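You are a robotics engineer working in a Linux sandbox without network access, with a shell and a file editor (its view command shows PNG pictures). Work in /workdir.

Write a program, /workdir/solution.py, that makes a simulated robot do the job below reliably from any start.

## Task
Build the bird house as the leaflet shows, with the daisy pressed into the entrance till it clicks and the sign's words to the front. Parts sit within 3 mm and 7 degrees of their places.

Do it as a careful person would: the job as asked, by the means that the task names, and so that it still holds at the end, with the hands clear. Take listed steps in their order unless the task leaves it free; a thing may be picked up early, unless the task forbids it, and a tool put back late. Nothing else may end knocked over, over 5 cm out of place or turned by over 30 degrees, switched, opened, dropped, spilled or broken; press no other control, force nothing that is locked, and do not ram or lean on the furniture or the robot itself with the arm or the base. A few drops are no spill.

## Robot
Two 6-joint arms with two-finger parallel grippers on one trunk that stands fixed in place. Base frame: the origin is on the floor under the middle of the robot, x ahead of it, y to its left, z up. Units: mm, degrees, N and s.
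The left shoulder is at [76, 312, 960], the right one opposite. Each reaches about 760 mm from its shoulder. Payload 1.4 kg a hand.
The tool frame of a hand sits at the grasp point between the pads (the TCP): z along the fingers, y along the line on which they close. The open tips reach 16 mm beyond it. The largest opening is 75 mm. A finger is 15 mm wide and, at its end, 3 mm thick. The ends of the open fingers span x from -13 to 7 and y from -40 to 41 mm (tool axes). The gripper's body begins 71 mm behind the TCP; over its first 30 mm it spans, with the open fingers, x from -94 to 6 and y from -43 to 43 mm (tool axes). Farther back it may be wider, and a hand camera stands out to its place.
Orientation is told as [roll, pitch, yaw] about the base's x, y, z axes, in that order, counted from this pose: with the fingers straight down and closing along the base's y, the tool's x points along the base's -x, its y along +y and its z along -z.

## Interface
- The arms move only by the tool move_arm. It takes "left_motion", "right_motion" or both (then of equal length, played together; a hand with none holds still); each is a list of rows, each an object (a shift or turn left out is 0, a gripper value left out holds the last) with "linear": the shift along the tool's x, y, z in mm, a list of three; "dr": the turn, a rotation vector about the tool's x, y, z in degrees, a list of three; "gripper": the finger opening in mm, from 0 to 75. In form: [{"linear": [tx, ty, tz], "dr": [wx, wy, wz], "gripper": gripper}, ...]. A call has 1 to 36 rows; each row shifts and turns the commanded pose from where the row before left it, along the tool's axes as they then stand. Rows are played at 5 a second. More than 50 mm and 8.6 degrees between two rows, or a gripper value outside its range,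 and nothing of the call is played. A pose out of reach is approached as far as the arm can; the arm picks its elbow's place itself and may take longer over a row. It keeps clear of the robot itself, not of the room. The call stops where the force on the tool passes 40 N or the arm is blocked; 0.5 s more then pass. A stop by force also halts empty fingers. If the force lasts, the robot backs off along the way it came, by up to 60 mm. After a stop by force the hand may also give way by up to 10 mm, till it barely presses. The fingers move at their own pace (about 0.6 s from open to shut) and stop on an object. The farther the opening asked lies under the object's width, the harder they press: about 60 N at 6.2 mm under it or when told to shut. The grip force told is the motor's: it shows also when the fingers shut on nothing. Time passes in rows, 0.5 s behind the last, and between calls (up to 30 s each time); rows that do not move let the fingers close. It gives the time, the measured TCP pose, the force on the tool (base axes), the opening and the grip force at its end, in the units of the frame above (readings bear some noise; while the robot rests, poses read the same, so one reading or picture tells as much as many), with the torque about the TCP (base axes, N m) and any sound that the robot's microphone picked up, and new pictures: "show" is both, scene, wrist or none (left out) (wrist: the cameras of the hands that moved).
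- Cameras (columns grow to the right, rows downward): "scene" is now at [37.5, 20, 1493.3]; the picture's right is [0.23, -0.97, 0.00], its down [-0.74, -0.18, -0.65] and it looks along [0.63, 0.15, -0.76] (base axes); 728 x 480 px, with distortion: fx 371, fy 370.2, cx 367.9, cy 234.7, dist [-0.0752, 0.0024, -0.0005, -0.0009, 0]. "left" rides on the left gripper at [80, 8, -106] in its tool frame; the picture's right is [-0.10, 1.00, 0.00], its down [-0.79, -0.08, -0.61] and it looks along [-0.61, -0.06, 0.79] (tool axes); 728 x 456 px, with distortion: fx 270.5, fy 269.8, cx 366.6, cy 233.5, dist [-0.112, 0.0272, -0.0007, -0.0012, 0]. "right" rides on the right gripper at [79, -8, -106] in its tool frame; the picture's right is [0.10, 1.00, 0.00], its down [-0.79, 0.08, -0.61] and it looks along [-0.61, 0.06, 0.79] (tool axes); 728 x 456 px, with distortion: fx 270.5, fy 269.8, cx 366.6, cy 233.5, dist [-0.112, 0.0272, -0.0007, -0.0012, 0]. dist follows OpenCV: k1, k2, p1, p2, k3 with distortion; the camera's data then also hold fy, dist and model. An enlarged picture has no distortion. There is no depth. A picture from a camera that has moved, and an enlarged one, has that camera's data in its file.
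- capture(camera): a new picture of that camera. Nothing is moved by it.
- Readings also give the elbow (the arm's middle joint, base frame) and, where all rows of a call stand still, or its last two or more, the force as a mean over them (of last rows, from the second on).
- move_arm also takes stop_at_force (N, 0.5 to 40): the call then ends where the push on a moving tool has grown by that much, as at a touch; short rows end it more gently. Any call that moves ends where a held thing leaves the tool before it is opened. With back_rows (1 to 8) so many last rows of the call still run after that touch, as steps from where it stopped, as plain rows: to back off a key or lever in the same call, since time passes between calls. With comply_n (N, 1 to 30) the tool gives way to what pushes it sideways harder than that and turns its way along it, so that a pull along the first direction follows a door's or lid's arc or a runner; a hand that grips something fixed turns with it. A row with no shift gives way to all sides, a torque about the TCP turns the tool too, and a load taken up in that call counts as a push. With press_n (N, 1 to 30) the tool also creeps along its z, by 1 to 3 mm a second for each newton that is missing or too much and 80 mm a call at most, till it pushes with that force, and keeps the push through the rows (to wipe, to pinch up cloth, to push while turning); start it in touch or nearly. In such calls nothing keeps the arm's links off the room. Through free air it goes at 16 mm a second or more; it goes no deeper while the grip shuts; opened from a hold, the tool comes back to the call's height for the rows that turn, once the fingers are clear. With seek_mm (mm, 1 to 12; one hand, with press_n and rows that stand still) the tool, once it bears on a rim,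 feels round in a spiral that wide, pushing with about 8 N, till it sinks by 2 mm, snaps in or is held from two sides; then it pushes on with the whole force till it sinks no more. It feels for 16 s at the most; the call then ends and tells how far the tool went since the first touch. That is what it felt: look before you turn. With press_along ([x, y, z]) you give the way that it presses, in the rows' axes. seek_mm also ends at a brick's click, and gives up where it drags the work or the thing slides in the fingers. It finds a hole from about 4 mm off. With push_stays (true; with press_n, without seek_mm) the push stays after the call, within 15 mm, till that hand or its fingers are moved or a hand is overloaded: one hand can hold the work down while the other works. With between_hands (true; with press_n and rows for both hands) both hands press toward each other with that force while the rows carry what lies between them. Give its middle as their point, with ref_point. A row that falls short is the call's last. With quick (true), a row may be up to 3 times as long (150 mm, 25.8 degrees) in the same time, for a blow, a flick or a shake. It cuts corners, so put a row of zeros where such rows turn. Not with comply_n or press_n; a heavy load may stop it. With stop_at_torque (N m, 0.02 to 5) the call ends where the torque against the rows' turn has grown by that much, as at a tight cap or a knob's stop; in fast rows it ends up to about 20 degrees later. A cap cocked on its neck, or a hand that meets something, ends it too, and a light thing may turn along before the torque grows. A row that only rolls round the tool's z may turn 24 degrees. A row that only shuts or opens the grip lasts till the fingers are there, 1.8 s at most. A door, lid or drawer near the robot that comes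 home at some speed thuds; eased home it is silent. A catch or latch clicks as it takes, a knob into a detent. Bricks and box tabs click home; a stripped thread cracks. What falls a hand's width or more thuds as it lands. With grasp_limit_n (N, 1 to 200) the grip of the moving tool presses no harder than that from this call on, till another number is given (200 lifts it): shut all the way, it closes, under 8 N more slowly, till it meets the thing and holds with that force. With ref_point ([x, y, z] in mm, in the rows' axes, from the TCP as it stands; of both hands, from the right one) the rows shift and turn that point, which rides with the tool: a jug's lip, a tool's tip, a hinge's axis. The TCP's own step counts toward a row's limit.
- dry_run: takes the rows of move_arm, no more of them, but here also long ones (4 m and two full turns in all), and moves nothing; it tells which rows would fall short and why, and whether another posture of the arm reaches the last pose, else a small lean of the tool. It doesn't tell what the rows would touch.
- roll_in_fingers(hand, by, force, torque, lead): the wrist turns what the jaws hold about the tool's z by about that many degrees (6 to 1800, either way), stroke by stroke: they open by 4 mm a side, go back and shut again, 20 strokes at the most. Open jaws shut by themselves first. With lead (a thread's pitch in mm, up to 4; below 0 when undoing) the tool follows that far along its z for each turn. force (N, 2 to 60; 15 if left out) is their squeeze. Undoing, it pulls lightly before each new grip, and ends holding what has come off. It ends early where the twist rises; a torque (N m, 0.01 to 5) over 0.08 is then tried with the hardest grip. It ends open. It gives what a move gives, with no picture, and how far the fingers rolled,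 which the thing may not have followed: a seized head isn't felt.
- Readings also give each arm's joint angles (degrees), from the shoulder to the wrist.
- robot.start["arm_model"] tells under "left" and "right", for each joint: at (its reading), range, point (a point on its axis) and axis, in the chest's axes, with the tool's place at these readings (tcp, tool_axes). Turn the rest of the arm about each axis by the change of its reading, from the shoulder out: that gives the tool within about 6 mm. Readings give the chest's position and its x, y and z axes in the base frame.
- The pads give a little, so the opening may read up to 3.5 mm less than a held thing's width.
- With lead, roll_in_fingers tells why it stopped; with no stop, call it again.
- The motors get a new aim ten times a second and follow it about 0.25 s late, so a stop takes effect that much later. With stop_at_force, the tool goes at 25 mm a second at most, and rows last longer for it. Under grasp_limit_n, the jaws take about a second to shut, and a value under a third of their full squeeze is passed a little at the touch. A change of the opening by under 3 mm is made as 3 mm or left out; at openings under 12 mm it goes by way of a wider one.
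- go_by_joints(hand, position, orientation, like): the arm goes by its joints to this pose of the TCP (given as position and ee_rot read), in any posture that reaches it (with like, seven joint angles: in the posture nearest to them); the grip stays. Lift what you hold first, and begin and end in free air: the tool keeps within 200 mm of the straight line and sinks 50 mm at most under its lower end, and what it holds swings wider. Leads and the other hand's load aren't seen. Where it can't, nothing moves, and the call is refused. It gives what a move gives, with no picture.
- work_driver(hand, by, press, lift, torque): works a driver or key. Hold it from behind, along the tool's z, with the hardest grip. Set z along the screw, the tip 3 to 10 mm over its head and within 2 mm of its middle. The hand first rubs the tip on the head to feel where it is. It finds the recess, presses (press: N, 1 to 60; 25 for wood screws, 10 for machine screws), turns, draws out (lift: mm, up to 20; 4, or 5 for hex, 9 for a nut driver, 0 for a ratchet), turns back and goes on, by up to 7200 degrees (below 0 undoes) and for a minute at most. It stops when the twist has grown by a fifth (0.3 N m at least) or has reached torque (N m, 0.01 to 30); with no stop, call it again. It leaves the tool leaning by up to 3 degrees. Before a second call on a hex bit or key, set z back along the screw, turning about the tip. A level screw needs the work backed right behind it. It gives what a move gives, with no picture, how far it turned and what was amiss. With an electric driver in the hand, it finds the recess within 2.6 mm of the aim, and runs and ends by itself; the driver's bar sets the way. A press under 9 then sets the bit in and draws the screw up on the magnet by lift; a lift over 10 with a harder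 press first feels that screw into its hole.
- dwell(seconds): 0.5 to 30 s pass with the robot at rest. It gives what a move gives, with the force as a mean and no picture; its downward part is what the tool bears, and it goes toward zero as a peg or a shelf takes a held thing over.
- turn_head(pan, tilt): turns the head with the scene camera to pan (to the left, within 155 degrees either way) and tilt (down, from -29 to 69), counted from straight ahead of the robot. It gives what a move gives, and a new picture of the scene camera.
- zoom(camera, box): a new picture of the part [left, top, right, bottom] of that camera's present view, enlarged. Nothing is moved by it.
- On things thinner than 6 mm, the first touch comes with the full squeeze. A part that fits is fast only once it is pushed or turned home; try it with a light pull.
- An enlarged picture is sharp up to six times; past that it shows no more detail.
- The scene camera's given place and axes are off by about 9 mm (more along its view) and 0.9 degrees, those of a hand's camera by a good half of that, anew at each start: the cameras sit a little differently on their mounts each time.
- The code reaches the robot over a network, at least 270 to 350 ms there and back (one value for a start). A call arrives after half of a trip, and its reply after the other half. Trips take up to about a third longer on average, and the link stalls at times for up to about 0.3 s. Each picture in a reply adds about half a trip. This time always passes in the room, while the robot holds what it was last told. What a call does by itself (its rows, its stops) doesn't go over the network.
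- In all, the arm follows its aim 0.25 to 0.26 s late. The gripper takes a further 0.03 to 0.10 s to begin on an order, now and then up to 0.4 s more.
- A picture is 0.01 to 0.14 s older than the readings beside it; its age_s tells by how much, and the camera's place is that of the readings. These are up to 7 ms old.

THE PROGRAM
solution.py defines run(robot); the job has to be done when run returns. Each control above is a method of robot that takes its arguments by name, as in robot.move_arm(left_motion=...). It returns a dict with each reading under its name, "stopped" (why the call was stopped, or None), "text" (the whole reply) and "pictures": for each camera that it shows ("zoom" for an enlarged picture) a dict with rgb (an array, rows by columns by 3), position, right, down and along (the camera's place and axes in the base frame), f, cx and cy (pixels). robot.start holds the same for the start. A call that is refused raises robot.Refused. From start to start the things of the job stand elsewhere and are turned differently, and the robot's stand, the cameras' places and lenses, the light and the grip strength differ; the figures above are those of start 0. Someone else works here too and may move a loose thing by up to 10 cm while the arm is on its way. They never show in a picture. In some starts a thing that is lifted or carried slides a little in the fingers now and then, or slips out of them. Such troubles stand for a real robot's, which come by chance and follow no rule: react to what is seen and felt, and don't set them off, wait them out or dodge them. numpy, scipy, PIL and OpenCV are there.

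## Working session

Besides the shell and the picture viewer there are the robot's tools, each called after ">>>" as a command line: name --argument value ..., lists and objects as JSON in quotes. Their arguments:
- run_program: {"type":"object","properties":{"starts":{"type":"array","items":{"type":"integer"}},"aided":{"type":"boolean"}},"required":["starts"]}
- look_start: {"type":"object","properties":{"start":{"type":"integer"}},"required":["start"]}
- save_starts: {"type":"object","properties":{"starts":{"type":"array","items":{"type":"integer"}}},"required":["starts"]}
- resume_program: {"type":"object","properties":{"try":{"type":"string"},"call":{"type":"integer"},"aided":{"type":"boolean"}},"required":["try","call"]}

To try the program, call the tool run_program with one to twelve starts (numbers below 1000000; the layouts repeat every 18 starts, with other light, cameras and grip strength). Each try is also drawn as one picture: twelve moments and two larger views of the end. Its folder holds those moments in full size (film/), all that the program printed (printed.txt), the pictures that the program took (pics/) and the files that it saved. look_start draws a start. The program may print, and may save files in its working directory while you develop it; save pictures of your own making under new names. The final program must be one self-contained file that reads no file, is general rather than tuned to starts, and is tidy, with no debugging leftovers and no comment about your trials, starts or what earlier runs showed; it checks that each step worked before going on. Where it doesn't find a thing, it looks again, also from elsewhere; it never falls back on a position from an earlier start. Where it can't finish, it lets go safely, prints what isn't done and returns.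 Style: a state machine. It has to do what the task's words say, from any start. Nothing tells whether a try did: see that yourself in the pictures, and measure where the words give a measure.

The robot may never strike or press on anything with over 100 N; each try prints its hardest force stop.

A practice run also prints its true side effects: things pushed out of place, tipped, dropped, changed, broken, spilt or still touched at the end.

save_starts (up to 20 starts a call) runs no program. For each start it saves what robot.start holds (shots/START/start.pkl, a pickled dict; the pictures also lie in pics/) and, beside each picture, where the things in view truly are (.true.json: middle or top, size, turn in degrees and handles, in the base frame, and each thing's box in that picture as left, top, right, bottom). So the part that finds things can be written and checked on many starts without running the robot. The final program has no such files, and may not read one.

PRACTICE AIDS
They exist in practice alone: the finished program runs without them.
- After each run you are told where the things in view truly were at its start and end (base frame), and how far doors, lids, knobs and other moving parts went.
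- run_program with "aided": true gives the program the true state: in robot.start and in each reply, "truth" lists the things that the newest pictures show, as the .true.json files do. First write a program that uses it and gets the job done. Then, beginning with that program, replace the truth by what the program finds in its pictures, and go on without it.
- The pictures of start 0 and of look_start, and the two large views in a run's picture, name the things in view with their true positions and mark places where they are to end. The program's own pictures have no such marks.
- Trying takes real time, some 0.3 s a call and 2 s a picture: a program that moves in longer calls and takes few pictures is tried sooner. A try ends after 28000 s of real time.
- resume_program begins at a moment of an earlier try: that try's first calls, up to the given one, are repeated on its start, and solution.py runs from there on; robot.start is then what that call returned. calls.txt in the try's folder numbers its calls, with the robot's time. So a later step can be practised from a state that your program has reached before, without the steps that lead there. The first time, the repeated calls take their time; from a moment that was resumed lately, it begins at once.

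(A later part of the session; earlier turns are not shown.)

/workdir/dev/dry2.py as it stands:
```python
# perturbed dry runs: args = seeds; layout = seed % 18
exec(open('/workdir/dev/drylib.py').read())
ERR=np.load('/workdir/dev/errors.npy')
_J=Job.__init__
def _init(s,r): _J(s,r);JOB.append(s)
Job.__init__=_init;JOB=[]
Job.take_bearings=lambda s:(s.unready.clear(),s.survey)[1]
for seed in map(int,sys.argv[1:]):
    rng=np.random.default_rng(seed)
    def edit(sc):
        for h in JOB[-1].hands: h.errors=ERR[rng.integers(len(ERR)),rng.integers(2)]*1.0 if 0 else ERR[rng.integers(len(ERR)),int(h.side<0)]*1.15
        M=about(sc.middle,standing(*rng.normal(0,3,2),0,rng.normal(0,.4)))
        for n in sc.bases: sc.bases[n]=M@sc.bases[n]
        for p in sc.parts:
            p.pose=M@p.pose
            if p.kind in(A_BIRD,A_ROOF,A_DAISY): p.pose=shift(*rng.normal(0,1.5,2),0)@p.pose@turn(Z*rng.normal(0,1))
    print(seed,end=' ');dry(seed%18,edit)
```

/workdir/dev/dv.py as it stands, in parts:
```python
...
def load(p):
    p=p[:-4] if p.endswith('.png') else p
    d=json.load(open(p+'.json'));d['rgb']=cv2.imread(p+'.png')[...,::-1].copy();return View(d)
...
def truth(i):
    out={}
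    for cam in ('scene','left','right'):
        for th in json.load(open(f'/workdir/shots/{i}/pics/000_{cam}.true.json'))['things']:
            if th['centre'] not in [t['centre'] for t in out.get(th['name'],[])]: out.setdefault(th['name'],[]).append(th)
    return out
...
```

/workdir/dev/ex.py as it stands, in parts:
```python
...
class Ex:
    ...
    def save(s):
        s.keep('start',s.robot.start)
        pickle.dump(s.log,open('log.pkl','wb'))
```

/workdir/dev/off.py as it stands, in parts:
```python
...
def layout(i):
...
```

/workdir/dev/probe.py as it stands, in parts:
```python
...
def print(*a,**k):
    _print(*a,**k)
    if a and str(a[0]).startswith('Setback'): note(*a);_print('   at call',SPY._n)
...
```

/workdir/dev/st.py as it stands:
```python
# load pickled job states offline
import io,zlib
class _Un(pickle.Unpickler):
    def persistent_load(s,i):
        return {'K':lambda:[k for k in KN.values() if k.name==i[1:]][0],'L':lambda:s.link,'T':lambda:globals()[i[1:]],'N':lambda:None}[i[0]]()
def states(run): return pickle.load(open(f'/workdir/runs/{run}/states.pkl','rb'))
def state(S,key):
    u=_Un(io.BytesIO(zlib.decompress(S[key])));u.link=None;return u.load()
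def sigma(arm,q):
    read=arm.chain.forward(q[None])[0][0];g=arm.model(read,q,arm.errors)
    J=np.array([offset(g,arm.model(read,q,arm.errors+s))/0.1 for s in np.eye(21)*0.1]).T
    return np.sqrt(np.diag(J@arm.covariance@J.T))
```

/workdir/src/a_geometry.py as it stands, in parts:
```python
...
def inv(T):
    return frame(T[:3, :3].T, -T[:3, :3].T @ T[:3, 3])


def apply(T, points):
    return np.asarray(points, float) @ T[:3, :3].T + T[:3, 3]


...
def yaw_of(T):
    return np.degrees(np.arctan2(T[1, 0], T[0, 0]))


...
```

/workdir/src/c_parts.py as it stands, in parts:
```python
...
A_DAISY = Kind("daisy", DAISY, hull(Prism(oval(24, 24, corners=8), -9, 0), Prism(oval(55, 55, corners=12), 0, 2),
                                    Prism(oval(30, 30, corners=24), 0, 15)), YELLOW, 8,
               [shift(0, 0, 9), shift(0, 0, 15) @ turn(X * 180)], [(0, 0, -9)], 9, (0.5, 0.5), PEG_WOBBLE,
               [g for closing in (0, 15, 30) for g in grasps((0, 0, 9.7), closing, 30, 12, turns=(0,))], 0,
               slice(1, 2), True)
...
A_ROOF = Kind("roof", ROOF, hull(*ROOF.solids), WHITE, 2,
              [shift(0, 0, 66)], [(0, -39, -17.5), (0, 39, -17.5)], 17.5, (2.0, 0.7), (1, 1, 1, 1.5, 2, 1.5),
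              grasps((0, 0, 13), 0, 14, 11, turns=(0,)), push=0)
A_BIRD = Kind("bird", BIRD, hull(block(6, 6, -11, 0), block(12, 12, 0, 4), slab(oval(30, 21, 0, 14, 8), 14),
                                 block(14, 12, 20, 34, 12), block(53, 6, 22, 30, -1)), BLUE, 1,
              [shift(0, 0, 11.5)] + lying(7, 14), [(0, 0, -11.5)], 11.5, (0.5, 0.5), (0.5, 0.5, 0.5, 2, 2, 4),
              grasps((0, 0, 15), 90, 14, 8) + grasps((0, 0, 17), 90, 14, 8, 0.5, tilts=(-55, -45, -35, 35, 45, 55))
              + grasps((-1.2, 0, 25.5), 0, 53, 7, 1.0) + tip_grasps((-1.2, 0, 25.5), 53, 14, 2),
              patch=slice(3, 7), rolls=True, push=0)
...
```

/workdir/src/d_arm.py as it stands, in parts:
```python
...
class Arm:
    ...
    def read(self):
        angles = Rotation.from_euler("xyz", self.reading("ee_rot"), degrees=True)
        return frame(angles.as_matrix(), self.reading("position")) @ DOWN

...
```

View /workdir/dev/v.png

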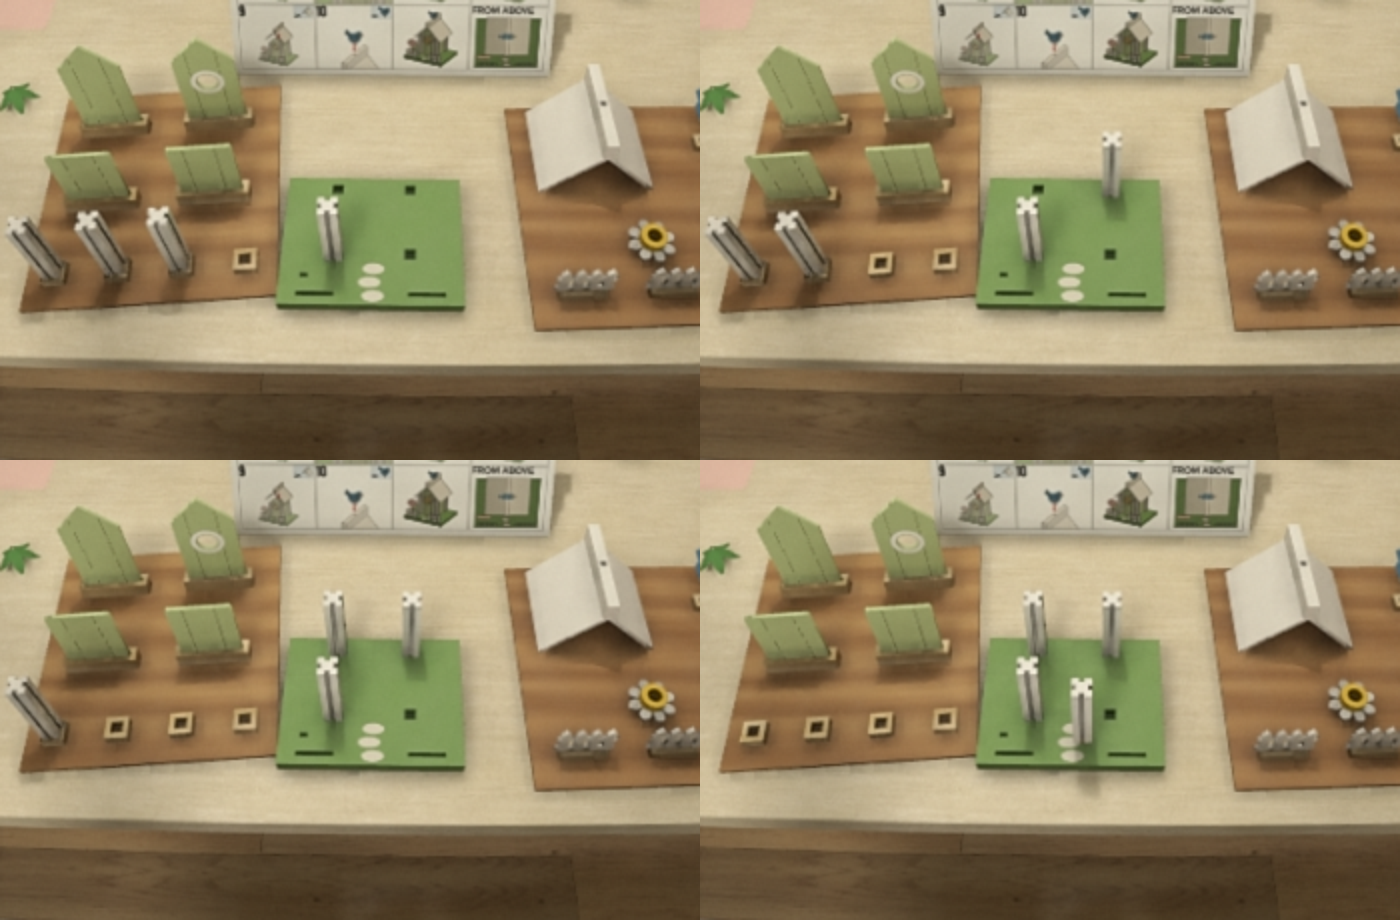

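```bash
cd /workdir; cat dev/t72.py; echo ------; cat dev/t73.py; echo -----; cat dev/ex_drop.py; echo ----; cat dev/rp.py; for r in runs/040_*; do echo $r; grep -v "at call" $r/printed.txt | uniq -c | cut -c1-150 | head -12; done
```

```text
exec(open('/workdir/dev/rp.py').read())
def last_choose(run,n=-1):
    R=Rec(run);key=[k for k in R.keys if k[1]=='choose'][n];return R,R.job(key),key
def diag(run,n=-1):
    R,j,key=last_choose(run,n);sc=j.scene;st=sc.open_steps()[0];kind=STEPS[st].kind;goal=sc.slot(st)
    for part in [p for p in sc.standing() if p.kind is kind and p.step is None]:
        print(run,key,kind.name,'mid',apply(part.pose,kind.shape.middle),'x',part.pose[:3,0],'y',part.pose[:3,1],'z',part.pose[:3,2],'low',apply(part.pose,kind.shape.points)[:,2].min().round(1))
        room=j.hands[0].room(part)
        for h in j.hands:
            u=usable_grasps(h,kind,True);p=pick_ways(h,part,u,room);p0=pick_ways(h,part,u,Room([TABLE]));p1=pick_ways(h,part,u,Room([]))
            print('  ',h.name,'usable',len(u),'picks',len(p),'table only',len(p0),'free',len(p1),sorted({(round(g.width),g.tilt) for g in p}))
        print('   rests',len(sc.rests(part)),'sockets',len(sc.sockets(part,goal)))
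    return j
if __name__=='__main__':
    for r in sys.argv[1:]: diag('040_start'+r)
------
exec(open('/workdir/dev/t72.py').read().split("if __name__")[0])
for r in sys.argv[1:]:
    R,j,key=last_choose('040_start'+r);sc=j.scene;st=sc.open_steps()[0];kind=STEPS[st].kind;goal=sc.slot(st)
    part=[p for p in sc.standing() if p.kind is kind and p.step is None][0];room=j.hands[0].room(part);arms=j.hands
    T=lambda d:{a.name[0]:sorted({(round(g.width),g.tilt) for g in d[a]}) for a in arms if d[a]}
    N=lambda d:{a.name[0]:len(d[a]) for a in arms if d[a]}
    at=lambda place,play:{arm:place_ways(arm,kind,usable_grasps(arm,kind),place,room,play) for arm in arms}
    picks={arm:pick_ways(arm,part,usable_grasps(arm,kind,True),room) for arm in arms};ag=at(goal,PLACE_PLAY)
    print(r,kind.name,'goal',T(ag))
    socks=sc.sockets(part,goal);asock=[at(s,PICK_PLAY) for s in socks]
    for s,a in zip(socks,asock): print('  socket',s.pose[:3,3].round(),round(yaw_of(s.pose)),T(a))
    for s in sc.rests(part):
        a=at(s,PICK_PLAY);f={arm:place_ways(arm,kind,picks[arm],s,room) for arm in arms}
        print('  rest',s.base,apply(s.pose,kind.shape.middle).round(),'z',s.pose[:3,2].round(1),'y',s.pose[2,1].round(),'first',N(f),'take',N(a),'direct',N({m:set(a[m])&set(ag[m]) for m in arms}),'via',[N({m:set(a[m])&set(k[m]) for m in arms}) for k in asock])
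-----

# dev only: lets parts fall during a carry
import random
DROP={'armed':None,'done':set(),'rng':None,'steps':None}
DROP_STEPS=None
_carry=Hand.carry
def _carry_drop(s,plan):
    if DROP['rng'] is None:
        DROP['rng']=rng=random.Random(int(abs(sum(s.link.robot.start['left_joint angles'])*1000)+abs(s.link.robot.start['right_position'][0]*10)))
        DROP['steps']=set(DROP_STEPS or [rng.choice([0,1,2,3,4,5,6,7]),rng.choice([8,9,10,11,12,13])])
    step=plan.goal.step
    if step in DROP['steps'] and step not in DROP['done']:
        DROP['done'].add(step);DROP['armed']=DROP['rng'].choice([1,2,3,4,5,6,9])
    try: return _carry(s,plan)
    finally: DROP['armed']=None
Hand.carry=_carry_drop
_play2=Arm.play
def _play_drop(s,steps,*a,**k):
    n,DROP['armed']=DROP['armed'],None
    if n is None: return _play2(s,steps,*a,**k)
    _play2(s,steps[:n],*a,**k);note('DROP',s.part.kind.name,n,'at',(s.pose@s.hold)[:3,3].round())
    _play2(s,[s.aim]*2,min(75,s.gap+14));_play2(s,[s.aim],0);s.aim=s.read
    return False
Arm.play=_play_drop
PATIENCE=14
----
# replay harness: job states with the recorded pictures and readings
exec(open('/workdir/dev/dv.py').read());exec(open('/workdir/dev/probe.py').read().split('_locate=')[0]);exec(open('/workdir/dev/st.py').read())
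class Rec:
    def __init__(s,run):
        s.run=run;s.S,s.PL=states(run);s.lines={}
        s.notes={};n=0
        for l in open(f'/workdir/runs/{run}/spy.txt'):
            if l.startswith('#'): s.notes.setdefault(n,[]).append(l[1:].strip())
            else: n=int(l.split()[0]);s.lines[n]=l
        fs=sorted(glob.glob(f'/workdir/runs/{run}/pics/*.png'),key=lambda p:int(p.split('/')[-1].split('_')[0]));fs=[f for f in fs if '/000_' not in f]
        ns=[n for n,l in s.lines.items() if l.split()[1] in ('capture','zoom','turn_head')]
        s.files=dict(zip(ns,fs[len(fs)-len(ns):]));s.keys=list(s.S)
    def job(s,key,n=None):
        j=state(s.S,key);link=type('L',(),{})();link.latest={}
        for o in (j,j.scene,*j.hands): o.link=link
        s.at(j,key[0] if n is None else n);return j
    def at(s,j,n):
        for h in j.hands:
            ps=[p for p in s.PL if p[1]==h.name and p[0]<=n]
            if not ps:
                if f'{h.name}_position' not in j.link.latest:
                    T=h.chain.forward(h.parking)[0][0]
                    j.link.latest.update({f'{h.name}_position':T[:3,3],f'{h.name}_ee_rot':Rotation.from_matrix((T@DOWN)[:3,:3]).as_euler('xyz',degrees=True),f'{h.name}_joint angles':np.insert(h.parking[0],2,0),f'{h.name}_finger_gap':75})
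                continue
            p=ps[-1];gap=float(re.search(r'gap=([\d.]+)',s.lines[p[0]]).group(1))
            j.link.latest.update({f'{h.name}_position':p[3][:3,3],f'{h.name}_ee_rot':Rotation.from_matrix((p[3]@DOWN)[:3,:3]).as_euler('xyz',degrees=True),f'{h.name}_joint angles':np.insert(p[4],2,0),f'{h.name}_finger_gap':gap})
    def view(s,hand,n):
        v=load(s.files[n]);v.pose=hand.pose@hand.mount;v.call=n;return v
    def places(s):
        """(job, hand, views, call) of every look at a held part and its place"""
        for k,key in enumerate(s.keys):
            if key[1] in('carry','insert'):
                end=s.keys[k+1][0] if k+1<len(s.keys) else 10**6
                ns=[n for n in range(key[0]+1,min(end,max(s.lines))+1) if n in s.files and n+1 in s.files and n-1 not in s.files]
                if ns: j=s.job(key)
                for n in ns:
                    s.at(j,n);h=j.plan.arm
                    yield j,h,[s.view(h,n),s.view(h,n+1)],n+1
RUNS=['028_start21','028_start25','028_start4','028_start44','028_start6','029_start11','029_start12','029_start21','029_start25','029_start4','029_start5']
def inspections(R):
    """(job before the survey with its new bases, the house's view, call)"""
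    L=pickle.load(open(f'/workdir/runs/{R.run}/log.pkl','rb'))
    for k,key in enumerate(R.keys[:-1]):
        if key[1]=='survey' and R.keys[k+1][1]=='choose':
            j=R.job(key);after=state(R.S,R.keys[k+1])
            if not any(p.step is not None for p in j.scene.parts): continue
            j.scene.bases=after.scene.bases
            for p,q in zip(j.scene.parts,after.scene.parts):
                if p.step is None: p.pose,p.step,p.seat=q.pose,q.step,q.seat
            es=[e for e in L if key[0]<e[0]<=R.keys[k+1][0] and e[6] is not None]
            if es:
                v=load(R.files[es[0][2][0][0]]);v.pose=es[0][2][0][1];yield j,v,es[0][0]
runs/040_start166
      1 Setback: the side wall has slipped from the fingers.
      1 Setback: the plate or board is not where it was.
      1 Setback: the bird has slipped from the fingers.
      1 The bird house is built.
      1 cpu 159.221028092 calls 750 t 1432.8
runs/040_start167
      1 Setback: the post has slipped from the fingers.
      1 Setback: the post has slid in the fingers.
      1 Setback: the fence has slipped from the fingers.
      1 Setback: the fingers are stopped short of the fence.
      5 Setback: the fence cannot be brought to its place.
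      1 Not done: fence, roof, bird, setting the post straight.
      1 cpu 260.197010199 calls 865 t 1676.1
runs/040_start168
      1 Setback: the side wall has slipped from the fingers.
      1 Setback: the side wall is not where it was.
      6 Setback: the side wall cannot be brought to its place.
      1 Not done: side wall, plain gable, entrance gable, daisy, sign, fence, fence, roof, bird.
      1 cpu 132.215842147 calls 341 t 670.9
runs/040_start169
      1 Setback: the post has slipped from the fingers.
      7 Setback: the post cannot be brought to its place.
      1 Not done: post, side wall, side wall, plain gable, entrance gable, daisy, sign, fence, fence, roof, bird.
      1 cpu 137.226531047 calls 274 t 587.6
runs/040_start170
      1 Setback: the side wall has slipped from the fingers.
      7 Setback: the side wall cannot be brought to its place.
      1 Not done: side wall, plain gable, entrance gable, daisy, sign, fence, fence, roof, bird.
      1 cpu 139.2183716 calls 373 t 719.8
runs/040_start171
      1 Setback: the left arm was stopped on its way.
      1 Setback: the post has slid in the fingers.
      1 Setback: the sign has slipped from the fingers.
      1 Setback: the sign is not where it was.
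      1 Not done: roof, bird.
      1 cpu 415.277556461 calls 1136 t 2295.0
runs/040_start172
      1 Setback: the post has slid in the fingers.
      1 Setback: the entrance gable has slipped from the fingers.
      7 Setback: the entrance gable cannot be brought to its place.
      1 Not done: entrance gable, daisy, sign, fence, fence, roof, bird.
      1 cpu 139.952451664 calls 451 t 852.5
runs/040_start173
      1 Setback: the post has slipped from the fingers.
      1 Setback: the post does not go in.
      1 Setback: the left arm was stopped on its way.
      3 Setback: the post is not where it was.
      2 Setback: the post does not go in.
      1 Not done: post, post, post, side wall, side wall, plain gable, entrance gable, daisy, sign, fence, fence, roof, bird, setting the post straigh
      1 cpu 176.790416465 calls 657 t 1219.9
runs/040_start174
      1 Setback: the left arm was stopped on its way.
      1 Setback: the post has slid in the fingers.
      1 Setback: the fence has slipped from the fingers.
      1 Setback: the fence is not to be seen in its place.
      7 Setback: the fence is not where it was.
      1 Not done: fence, fence, roof, bird.
      1 cpu 373.564490176 calls 823 t 1830.4
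runs/040_start175
      1 Setback: the side wall has slipped from the fingers.
      2 Setback: the fingers missed the side wall.
      1 Setback: the side wall sticks on its way in.
      7 Setback: the entrance gable cannot be brought to its place.
      1 Not done: entrance gable, daisy, sign, fence, fence, roof, bird.
      1 cpu 272.879085193 calls 556 t 1136.7
runs/040_start176
      1 Setback: the post has slipped from the fingers.
      1 Setback: the fence has slipped from the fingers.
      1 Setback: the bird has slid in the fingers.
      1 The bird house is built.
      1 cpu 263.114204244 calls 798 t 1625.6
runs/040_start177
      1 Setback: the side wall has slipped from the fingers.
      8 Setback: the side wall cannot be brought to its place.
      1 Not done: side wall, plain gable, entrance gable, daisy, sign, fence, fence, roof, bird.
      1 cpu 179.064365918 calls 354 t 768.3
```

```bash
cd /workdir; python - <<'P'
from PIL import Image,ImageDraw
import glob
rs=[167,168,169,170,172,173,174,175,177]
W=Image.new('RGB',(1800,1080))
for k,r in enumerate(rs):
    f=sorted(glob.glob(f'runs/040_start{r}/pics/*_scene.png'),key=lambda p:int(p.split('/')[-1].split('_')[0]))[-1]
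    i=Image.open(f).crop((150,170,550,410)).resize((600,360),Image.LANCZOS);ImageDraw.Draw(i).text((5,5),str(r),fill='red');W.paste(i,(600*(k%3),360*(k//3)))
W.save('dev/v.png')
P
time python dev/t72.py 167 168 169 170 172 175 177 2>&1 | cut -c1-260
```

```text
040_start167 (865, 'choose') fence mid [324.26 -60.73 762.97] x [ 0.02 -0.93  0.36] y [0.01 0.37 0.93] z [-1.   -0.01  0.02] low 749.2
   left usable 194 picks 0 table only 0 free 14 []
   right usable 194 picks 0 table only 3 free 29 []
   rests 16 sockets 2
040_start168 (341, 'choose') side wall mid [427.22 386.15 756.01] x [ 0.91 -0.41  0.01] y [-0.    0.01  1.  ] z [-0.41 -0.91  0.01] low 753.1
   left usable 296 picks 0 table only 80 free 107 []
   right usable 296 picks 0 table only 0 free 6 []
   rests 8 sockets 2
040_start169 (274, 'choose') post mid [779.09 286.77 760.01] x [0.79 0.62 0.  ] y [ 0. -0.  1.] z [ 0.62 -0.79 -0.  ] low 749.9
   left usable 354 picks 0 table only 0 free 104 []
   right usable 354 picks 0 table only 0 free 0 []
   rests 20 sockets 4
040_start170 (373, 'choose') side wall mid [550.7  219.42 766.04] x [-0.03 -0.89 -0.46] y [-0.02 -0.46  0.89] z [-1.    0.03 -0.  ] low 747.9
   left usable 296 picks 0 table only 4 free 66 []
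   right usable 296 picks 0 table only 0 free 14 []
   rests 6 sockets 2
040_start172 (451, 'choose') entrance gable mid [525.59 234.5  769.72] x [-0.15 -0.98  0.12] y [-0.15  0.14  0.98] z [-0.98  0.13 -0.17] low 754.6
   left usable 516 picks 30 table only 45 free 60 [(71, -100), (71, -90), (71, -80), (71, -70), (71, -60), (71, -50)]
   right usable 516 picks 0 table only 0 free 26 []
   rests 2 sockets 2
040_start175 (556, 'choose') entrance gable mid [452.2  308.78 758.14] x [ 0.98  0.2  -0.  ] y [-0.  0. -1.] z [-0.2   0.98  0.  ] low 756.0
   left usable 516 picks 13 table only 141 free 165 [(71, -90), (71, -80), (71, -70), (71, -60), (71, -50), (71, -40), (71, 90), (71, 100), (71, 110), (71, 120)]
   right usable 516 picks 0 table only 0 free 0 []
   rests 2 sockets 2
040_start177 (354, 'choose') side wall mid [444.79 280.23 767.57] x [ 0.01 -1.   -0.  ] y [-0.2  -0.01  0.98] z [-0.98 -0.01 -0.2 ] low 755.5
   left usable 296 picks 16 table only 56 free 68 [(71, -90), (71, -80), (71, -70), (71, -60), (71, -50)]
   right usable 296 picks 0 table only 0 free 11 []
   rests 10 sockets 2
real	0m24.912s
user	0m25.396s
sys	0m0.261s
```

View /workdir/dev/v.png

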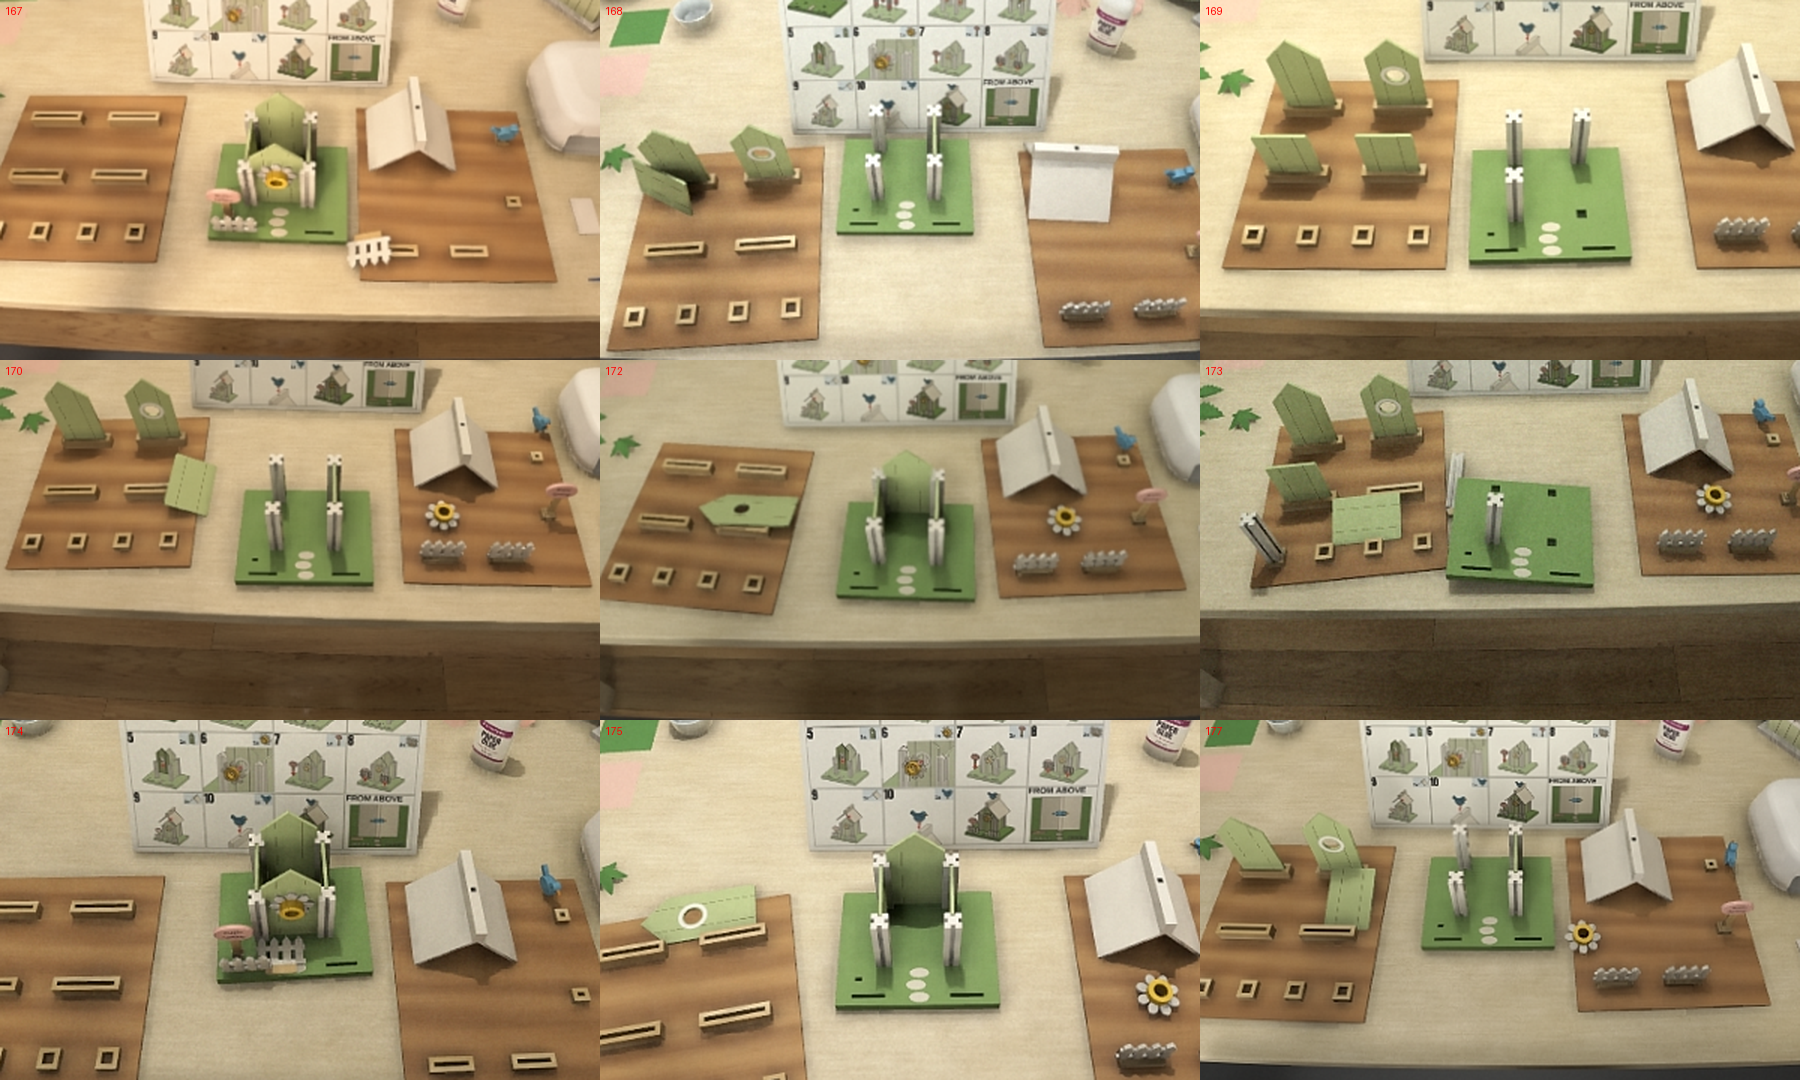

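```bash
cd /workdir; cat dry2.sh; ls dev | tr '\n' ' '; f=$(grep -o 'dev/t[0-9]*.py' dry2.sh | head -1); cat $f
```

```text
cd /workdir; export OMP_NUM_THREADS=1
a=();b=();n=0;for i in "$@"; do if ((n++%2)); then a+=($i); else b+=($i); fi; done
python -W ignore ${P:-dev/dry2.py} ${a[@]} > /tmp/a0 2>&1 & python -W ignore ${P:-dev/dry2.py} ${b[@]} > /tmp/a1 2>&1; wait; cat /tmp/a0 /tmp/a1
base.py cal.py cal2.py cal3.py dry.py dry2.py drylib.py dv.py e1.py ed.py errors.npy ex.py ex10.py ex2.py ex3.py ex30.py ex31.py ex4.py ex40.py ex41.py ex5.py ex6.py ex7.py ex8.py ex9.py ex_drop.py fake.py fing.py fing2.py gam.py ins.py kin.py meas.py mkerr.py off.py pl.py probe.py rp.py show.py spy.py st.py starts0.png starts1.png starts2.png t1.py t10.py t11.py t12.py t13.py t14.py t15.py t16.py t17.py t18.py t19.py t2.py t20.py t21.py t22.py t23.py t24.py t25.py t26.py t27.py t28.py t29.py t3.py t30.py t31.py t32.py t33.py t34.py t35.py t4.py t40.py t41.py t42.py t43.py t44.py t45.py t46.py t47.py t5.py t50.py t51.py t52.py t53.py t54.py t55.py t56.py t57.py t58.py t59.py t6.py t60.py t61.py t62.py t63.py t64.py t65.py t66.py t67.py t68.py t69.py t7.py t70.py t71.py t72.py t73.py t8.py t9.py v.png v2.png v3.png v4.png 
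```

```bash
cd /workdir; cat dev/dry2.py; echo -----; cat dev/drylib.py | head -80; echo ----; cat dev/fake.py | head -60
```

```text
# perturbed dry runs: args = seeds; layout = seed % 18
exec(open('/workdir/dev/drylib.py').read())
ERR=np.load('/workdir/dev/errors.npy')
_J=Job.__init__
def _init(s,r): _J(s,r);JOB.append(s)
Job.__init__=_init;JOB=[]
Job.take_bearings=lambda s:(s.unready.clear(),s.survey)[1]
for seed in map(int,sys.argv[1:]):
    rng=np.random.default_rng(seed)
    def edit(sc):
        for h in JOB[-1].hands: h.errors=ERR[rng.integers(len(ERR)),rng.integers(2)]*1.0 if 0 else ERR[rng.integers(len(ERR)),int(h.side<0)]*1.15
        M=about(sc.middle,standing(*rng.normal(0,3,2),0,rng.normal(0,.4)))
        for n in sc.bases: sc.bases[n]=M@sc.bases[n]
        for p in sc.parts:
            p.pose=M@p.pose
            if p.kind in(A_BIRD,A_ROOF,A_DAISY): p.pose=shift(*rng.normal(0,1.5,2),0)@p.pose@turn(Z*rng.normal(0,1))
    print(seed,end=' ');dry(seed%18,edit)
-----
# kinematic dry run of the whole job: perfect arms, perfect vision
exec(open('/workdir/dev/off.py').read())
import types,traceback
class DryRobot:
    Refused=RuntimeError
    def __init__(s,i):
        s.start=start(i);s.state=dict(s.start);s.n=0;s.rows=0
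        s.ch={h:Chain(s.start['arm_model'][h],np.array(s.start['chest position'])) for h in('left','right')}
        s.T={h:frame(Rotation.from_euler('xyz',s.start[h+'_ee_rot'],degrees=True).as_matrix(),s.start[h+'_position'])@DOWN for h in s.ch}
        s.width={'left':0,'right':0}
    def move_arm(s,**k):
        s.n+=1;s.state=dict(s.state,stopped=None,text='')
        for h in s.ch:
            rows=k.get(h+'_motion',[]);s.rows+=len(rows);assert len(rows)<=36
            for r in rows:
                assert norm(r['linear'])<50 and norm(r['dr'])<8.6,r
                s.T[h]=s.T[h]@nudge(np.r_[r['linear'],r['dr']])
                if 'gripper' in r: s.state[h+'_finger_gap']=max(r['gripper'],s.width[h]-1)
            if rows:
                q,m=s.ch[h].solve(s.T[h]);assert m[0]<1 and s.ch[h].room(q)[0]>-1,('reach',m,q)
                s.state.update({h+'_position':s.T[h][:3,3].copy(),h+'_ee_rot':Rotation.from_matrix((s.T[h]@DOWN)[:3,:3]).as_euler('xyz',degrees=True),h+'_joint angles':np.insert(q[0],2,0)})
        return s.state
    def dwell(s,**k): return s.state
class SPY: _n=0
def locate(views,shape,g,*a,**k): return Sighting(np.reshape(g,(-1,4,4))[0],0.9,100)
def locate_widely(view,shape,g,*a): return Sighting(g.copy(),0.9,100)
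Hand.view=lambda s,*a,**k:types.SimpleNamespace(told=np.zeros(3),pose=s.pose)
Hand.calibrate=lambda s:True
Scene.close_view=lambda s,*a,**k:None
Hand.push_home=Hand.press_home=lambda s,goal,*a:s.go(goal@inv(s.hold))
_g=Hand.grasp
def _grasp(s,part,grasp,way,*a,**k):
    s.link.robot.width[s.name]=grasp.width;OUT.append(f'{part.kind.name[:3]}:{s.name[0].upper()}{grasp.width:.0f}/{grasp.tilt}');return _g(s,part,grasp,way,*a,**k)
Hand.grasp=_grasp
_s=Hand.shove
def _shove(s,*a):
    _s(s,*a);OUT[-1]+=f'(turn>{s.scene.bases["plate"][0,3]:.0f},{s.scene.bases["plate"][1,3]:.0f},{yaw_of(s.scene.bases["plate"]):.0f})'
Hand.shove=_shove
_t=Hand.travel
def _travel(s,*a,**k):
    try: return _t(s,*a,**k)
    except Trouble: OUT.append('NOWAY@'+traceback.extract_stack()[-2].name);raise
Hand.travel=_travel
def dry(i,edit=None):
    global OUT
    OUT=[];r=DryRobot(i);job=Job(r);sc=job.scene;P,BL,BR,parts=layout(i)
    if not any(k is A_BIRD for k,_ in parts): parts.append((A_BIRD,BR@shift(100,85,12)))
    if not any(k is A_ROOF for k,_ in parts): parts.append((A_ROOF,BR@shift(-45,80,66)))
    if not any(k is A_DAISY for k,_ in parts): parts.append((A_DAISY,BR@shift(-30,-30,9)))
    def survey():
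        if not sc.bases:
            sc.bases.update(plate=P,left=BL,right=BR)
            for p in sc.parts: p.pose=parts.pop([k is p.kind for k,_ in parts].index(True))[1]
            if edit: edit(sc)
    sc.survey=survey;t=time.time()
    globals()['print']=lambda *a,**k:OUT.append(str(a[0])) if isinstance(a[0],str) and a[0].endswith('.') else None
    try: job.run(job.survey)
    except Exception: OUT.append(traceback.format_exc(limit=-3))
    del globals()['print']
    print(i,f'{time.time()-t:.0f}s calls={r.n} rows={r.rows} built={sum(p.step is not None for p in sc.parts)}',' '.join(OUT),flush=True)

OUT=[]
def setup(i,upto):
    r=DryRobot(i);job=Job(r);sc=job.scene;P,BL,BR,parts=layout(i)
    if not any(k is A_BIRD for k,_ in parts): parts.append((A_BIRD,BR@shift(100,85,12)))
    if not any(k is A_ROOF for k,_ in parts): parts.append((A_ROOF,BR@shift(-45,80,66)))
    if not any(k is A_DAISY for k,_ in parts): parts.append((A_DAISY,BR@shift(-30,-30,9)))
    sc.bases.update(plate=standing(*P[:3,3],-90),left=BL,right=BR);sc.bases['plate']=sc.home()
    for n,p in enumerate(sc.parts):
        p.pose=parts.pop([k is p.kind for k,_ in parts].index(True))[1]
        if n<upto: p.step,p.seat=n,STEPS[n].slot
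    sc.survey=lambda:None;job.unready=[]
    for h in job.hands: h.fly(h.parked)
    return job
def names(found):
    d={}
    for g,w in found.items(): d.setdefault((round(g.width),round(float(apply(g.hand,(0,0,0))[0]/4)) if g.width<10 else 0,round(yaw_of(g.hand@turn(Z*90))/90)%4),[]).append(g.tilt)
    return {k:sorted(v) for k,v in d.items()}
PATIENCE=9
----
exec(open('/workdir/dev/off.py').read())
class FakeLink:
    """Replays scene pictures of a start from all runs that took them with parked arms."""
    def __init__(s,i,runs=('009','010')):
        s.src=[];s.full=None;s.n=0
        for r in runs:
            for p in sorted(glob.glob(f'/workdir/runs/{r}_start{i}/pics/*.png'))[3:]:
                if 'scene' in p: s.full=p
                elif 'zoom' in p: s.src.append(load(p))
        s.src.append(load(s.full));s.src.sort(key=lambda v:v.focal[0])
    def call(s,*a,**k):
        d=json.load(open(s.full[:-4]+'.json'));d['rgb']=cv2.imread(s.full)[...,::-1].copy();return {'pictures':{'scene':d}}
    def enlarge(s,camera,lens,points,margin):
        s.n+=1
        px=lens.pixels(np.asarray(points));size=np.array([lens.width,lens.height])
        low,high=(px.min(0)-margin).clip(0,size),(px.max(0)+margin).clip(0,size)
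        k=1/max(((high-low)/size).max(),1/6);mid=(low+high)/2
        v=load(s.full);c=cv2.undistortPoints(((mid-v.centre)/v.focal).reshape(1,1,2),np.eye(3),v.dist)[0,0]
        v.focal=v.focal*k;v.centre=size/2-c*v.focal;v.dist=np.zeros(5)
        g=np.stack(np.meshgrid(np.arange(size[0]),np.arange(size[1])),-1);rays=np.concatenate([(g-v.centre)/v.focal,np.ones(g.shape[:2]+(1,))],-1)*100
        out=np.zeros_like(v.rgb)
        for src in s.src:
            p=src.pixels(rays).astype(np.float32);m=src.inside(p,1)
            if m.any(): out[m]=cv2.remap(src.rgb,p,None,cv2.INTER_CUBIC)[m]
        v.rgb=out;return v
def compare(sc,i):
    P,BL,BR,parts=layout(i);M=P@inv(sc.bases['plate']);out=[]
    for n,B in (('left',BL),('right',BR)): out.append(f"{n}:{norm((M@sc.bases[n])[:3,3]-B[:3,3]):.0f}")
    for p in sc.parts:
        if p.pose is None: out.append(p.kind.name+':NONE');continue
        c=[(norm(apply(M@p.pose,p.kind.shape.middle)-apply(q,p.kind.shape.middle)),min(norm(offset(M@p.pose@t,q)[3:]) for t in p.kind.twins)) for k,q in parts if k is p.kind]
        if c and (min(c)[0]>4 or min(c)[1]>4): out.append(f'{p.kind.name}:{min(c)[0]:.0f}mm/{min(c)[1]:.0f}deg')
    return ' '.join(out)
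```

```bash
cd /workdir; cat dev/off.py; cat > dev/t74.py <<'P'
exec(open('/workdir/dev/off.py').read())
for i in range(18):
    P,BL,BR,parts=layout(i)
    tr=truth(i) if 'truth' in globals() else None
    T=json.load(open(glob.glob(f'/workdir/shots/{i}/pics/*scene.true.json')[0])) if glob.glob(f'/workdir/shots/{i}/pics/*scene.true.json') else None
    mid=(BL[:3,3]+BR[:3,3])/2
    o=np.round((mid[:2]-(490,0))/50)*50+(490,0)
    f=lambda M:f'({M[0,3]-o[0]:.0f},{M[1,3]-o[1]:.0f},{yaw_of(M):.0f})'
    def g(kind):
        for k,M in parts:
            if k is kind:
                R=inv(BR)@M;m=apply(R,kind.shape.middle);return f'{kind.name}({m[0]:.0f},{m[1]:.0f},{m[2]:.0f} yaw{yaw_of(R):.0f} up{R[2,2]:.2f})'
        return kind.name+'?'
    print(i,o,'P',f(P),'L',f(BL),'R',f(BR),g(A_ROOF),g(A_DAISY),g(A_BIRD))
P
python dev/t74.py
```

```text
exec(open('/workdir/dev/dv.py').read())
class FR:
    def __init__(s,i): s.start=start(i)
KN={'corner post':A_POST,'side wall':A_WALL,'plain gable':A_GABLE,'entrance gable':AN_ENTRANCE,'daisy ring':A_DAISY,'garden sign':A_SIGN,'picket fence':A_FENCE,'pitched roof':A_ROOF,'wooden bird':A_BIRD}
def true_pose(t):
    k=KN[t['name']]
    if k is A_BIRD and t['tilt']>60: return standing(*t['centre'],t['yaw'])@turn(X*90)@shift(0.9,0,-11)
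    T=standing(t['centre'][0],t['centre'][1],t['foot_top_z'][0]-k.shape.points[:,2].min(),t['yaw'])
    return T@shift(.9,0,0) if k is A_BIRD else T
def layout(i):
    T=truth(i);parts=[(KN[n],true_pose(t)) for n in KN for t in T.get(n,[])]
    t=T['lawn plate'][0];P=standing(*t['centre'][:2],766,t['yaw'])
    g=[p for k,p in parts if k is AN_ENTRANCE][0];BL=standing(g[0,3],g[1,3],756,yaw_of(g))@shift(-65,-90,0)
    s=[p for k,p in parts if k is A_SIGN]
    if s: BR=standing(s[0][0,3],s[0][1,3],756,yaw_of(s[0]))@shift(-95,30,0)
    else: BR=shift(0,-590,0)@BL
    for side,B in (('left',BL),('right',BR)):
        for k,p,_ in HOLDERS[side]:
            Q=B@shift(p)
            if k is not A_BIRD and not any(norm(q[:2,3]-Q[:2,3])<20 for _,q in parts): parts.append((k,Q))
    return P,BL,BR,parts
def arms(i):
    l=Link(FR(i));return {h:Arm(l,h) for h in ('left','right')}

def sim(i,P2,only=None):
    P,BL,BR,parts=layout(i);A=arms(i);mid=(BL[:3,3]+BR[:3,3])/2
    fixed=[TABLE,(STAND,np.eye(4))]+[(SCENERY,shift(mid[0],mid[1],0)),(BOARDS['left'],BL),(BOARDS['right'],BR),(PLATE,P2)];done=[];out=[]
    for k,slot,_ in STEPS:
        c=[n for n,(kk,_) in enumerate(parts) if kk is k]
        if not c: out.append((k.name,None));done.append((k.solid,P2@slot));continue
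        c.sort(key=lambda n:abs(parts[n][1][1,3]))
        if only is None or k in only:
            pl=[]
            for n in c[:2]:
                room=Room(fixed+done+[(kk.solid,q) for m,(kk,q) in enumerate(parts) if m!=n])
                p=direct_plan(sorted(A.values(),key=lambda a:norm(a.shoulder-parts[n][1][:3,3])),k,parts[n][1],Z*RISE,P2@slot,room)
                if p: pl.append((p.cost,n,p))
                if p and p.cost<3: break
            out.append((k.name,min(pl)[2] if pl else False));c=[min(pl)[1]] if pl else c
        parts.pop(c[0])
        done.append((k.solid,P2@slot))
    return out
def brief(out): return ' '.join(n[:3]+('?' if p is None else ' XX' if p is False else f':{p.arm.name[0].upper()}{p.grasp.width:.0f}/{p.grasp.tilt}({p.cost:.1f})') for n,p in out)
0 [490.  50.] P (-3,-14,-91) L (-15,278,-96) R (5,-286,-89) roof(-46,78,46 yaw0 up1.00) daisy(-23,-28,12 yaw-5 up1.00) bird(98,85,23 yaw0 up1.00)
1 [390.  50.] P (-5,-25,-6) L (6,302,-88) R (22,-291,-89) roof(-45,78,46 yaw0 up1.00) daisy(-100,-25,12 yaw87 up1.00) bird(117,44,7 yaw-164 up0.00)
2 [540. 100.] P (17,-2,179) L (-9,293,-90) R (-6,-291,-92) roof(-45,79,46 yaw-0 up1.00) daisy(-42,-42,12 yaw162 up1.00) bird(103,143,23 yaw69 up1.00)
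3 [340.   0.] P (-9,16,-99) L (-11,306,-92) R (11,-269,-96) roof(-44,81,46 yaw0 up1.00) daisy(-52,-31,12 yaw128 up1.00) bird(98,85,23 yaw0 up1.00)
4 [390.   0.] P (20,16,-88) L (4,317,-93) R (15,-276,-91) roof(-44,81,46 yaw0 up1.00) daisy(-50,-52,12 yaw-61 up1.00) bird(115,136,23 yaw-71 up1.00)
5 [440. 100.] P (-2,5,-94) L (10,281,-88) R (-4,-290,-90) roof(-45,80,46 yaw0 up1.00) daisy(-7,-24,12 yaw-4 up1.00) bird(98,85,23 yaw0 up1.00)
6 [340.   0.] P (56,-26,15) L (11,290,-86) R (5,-295,-90) roof(-74,97,40 yaw86 up1.00) daisy(96,-146,12 yaw-114 up1.00) bird(98,85,23 yaw0 up1.00)
7 [490. -50.] P (-12,-1,-11) L (2,295,-89) R (5,-295,-90) roof(-45,80,46 yaw0 up1.00) daisy(121,-145,12 yaw-65 up1.00) bird(109,155,17 yaw124 up1.00)
8 [540.  50.] P (-7,-6,106) L (12,309,-86) R (5,-295,-90) roof(-45,80,46 yaw0 up1.00) daisy(-75,-40,12 yaw0 up1.00) bird(118,157,17 yaw-70 up1.00)
9 [490.   0.] P (-13,-12,6) L (11,275,-84) R (-11,-284,-88) roof(-44,82,46 yaw0 up1.00) daisy(3,-53,12 yaw11 up1.00) bird(111,123,23 yaw-74 up1.00)
10 [490.  50.] P (11,26,-93) L (-2,304,-95) R (15,-286,-88) roof(-44,81,46 yaw0 up1.00) daisy(-25,-31,12 yaw-89 up1.00) bird(105,116,23 yaw-61 up1.00)
11 [540.   0.] P (10,-13,92) L (-3,274,-84) R (-7,-290,-91) roof(-45,80,46 yaw0 up1.00) daisy(-21,-32,12 yaw-29 up1.00) bird(87,124,23 yaw115 up1.00)
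12 [340.  50.] P (10,-8,-82) L (-3,295,-88) R (0,-300,-89) roof(-46,78,46 yaw0 up1.00) daisy(121,-82,12 yaw88 up1.00) bird(85,127,23 yaw-78 up1.00)
13 [390. -50.] P (66,-24,-168) L (-3,284,-91) R (-4,-287,-91) roof(-46,79,46 yaw0 up1.00) daisy(-50,-36,12 yaw62 up1.00) bird(79,188,1 yaw-178 up0.00)
14 [490.   0.] P (-18,0,-171) L (-1,305,-91) R (5,-295,-90) roof(-45,80,46 yaw0 up1.00) daisy(114,-115,12 yaw90 up1.00) bird(84,149,23 yaw-80 up1.00)
15 [390.  50.] P (-21,27,71) L (5,305,-90) R (25,-270,-89) roof(-45,79,46 yaw0 up1.00) daisy(-126,-42,12 yaw-1 up1.00) bird(129,88,23 yaw75 up1.00)
16 [390. -50.] P (28,-13,5) L (5,276,-93) R (-10,-281,-94) roof(-46,79,46 yaw0 up1.00) daisy(10,-53,12 yaw74 up1.00) bird(109,150,23 yaw-40 up1.00)
17 [390.   0.] P (-15,7,-99) L (-2,319,-90) R (9,-284,-84) roof(-45,81,46 yaw-0 up1.00) daisy(-88,-31,12 yaw-86 up1.00) bird(115,104,23 yaw-89 up1.00)
```

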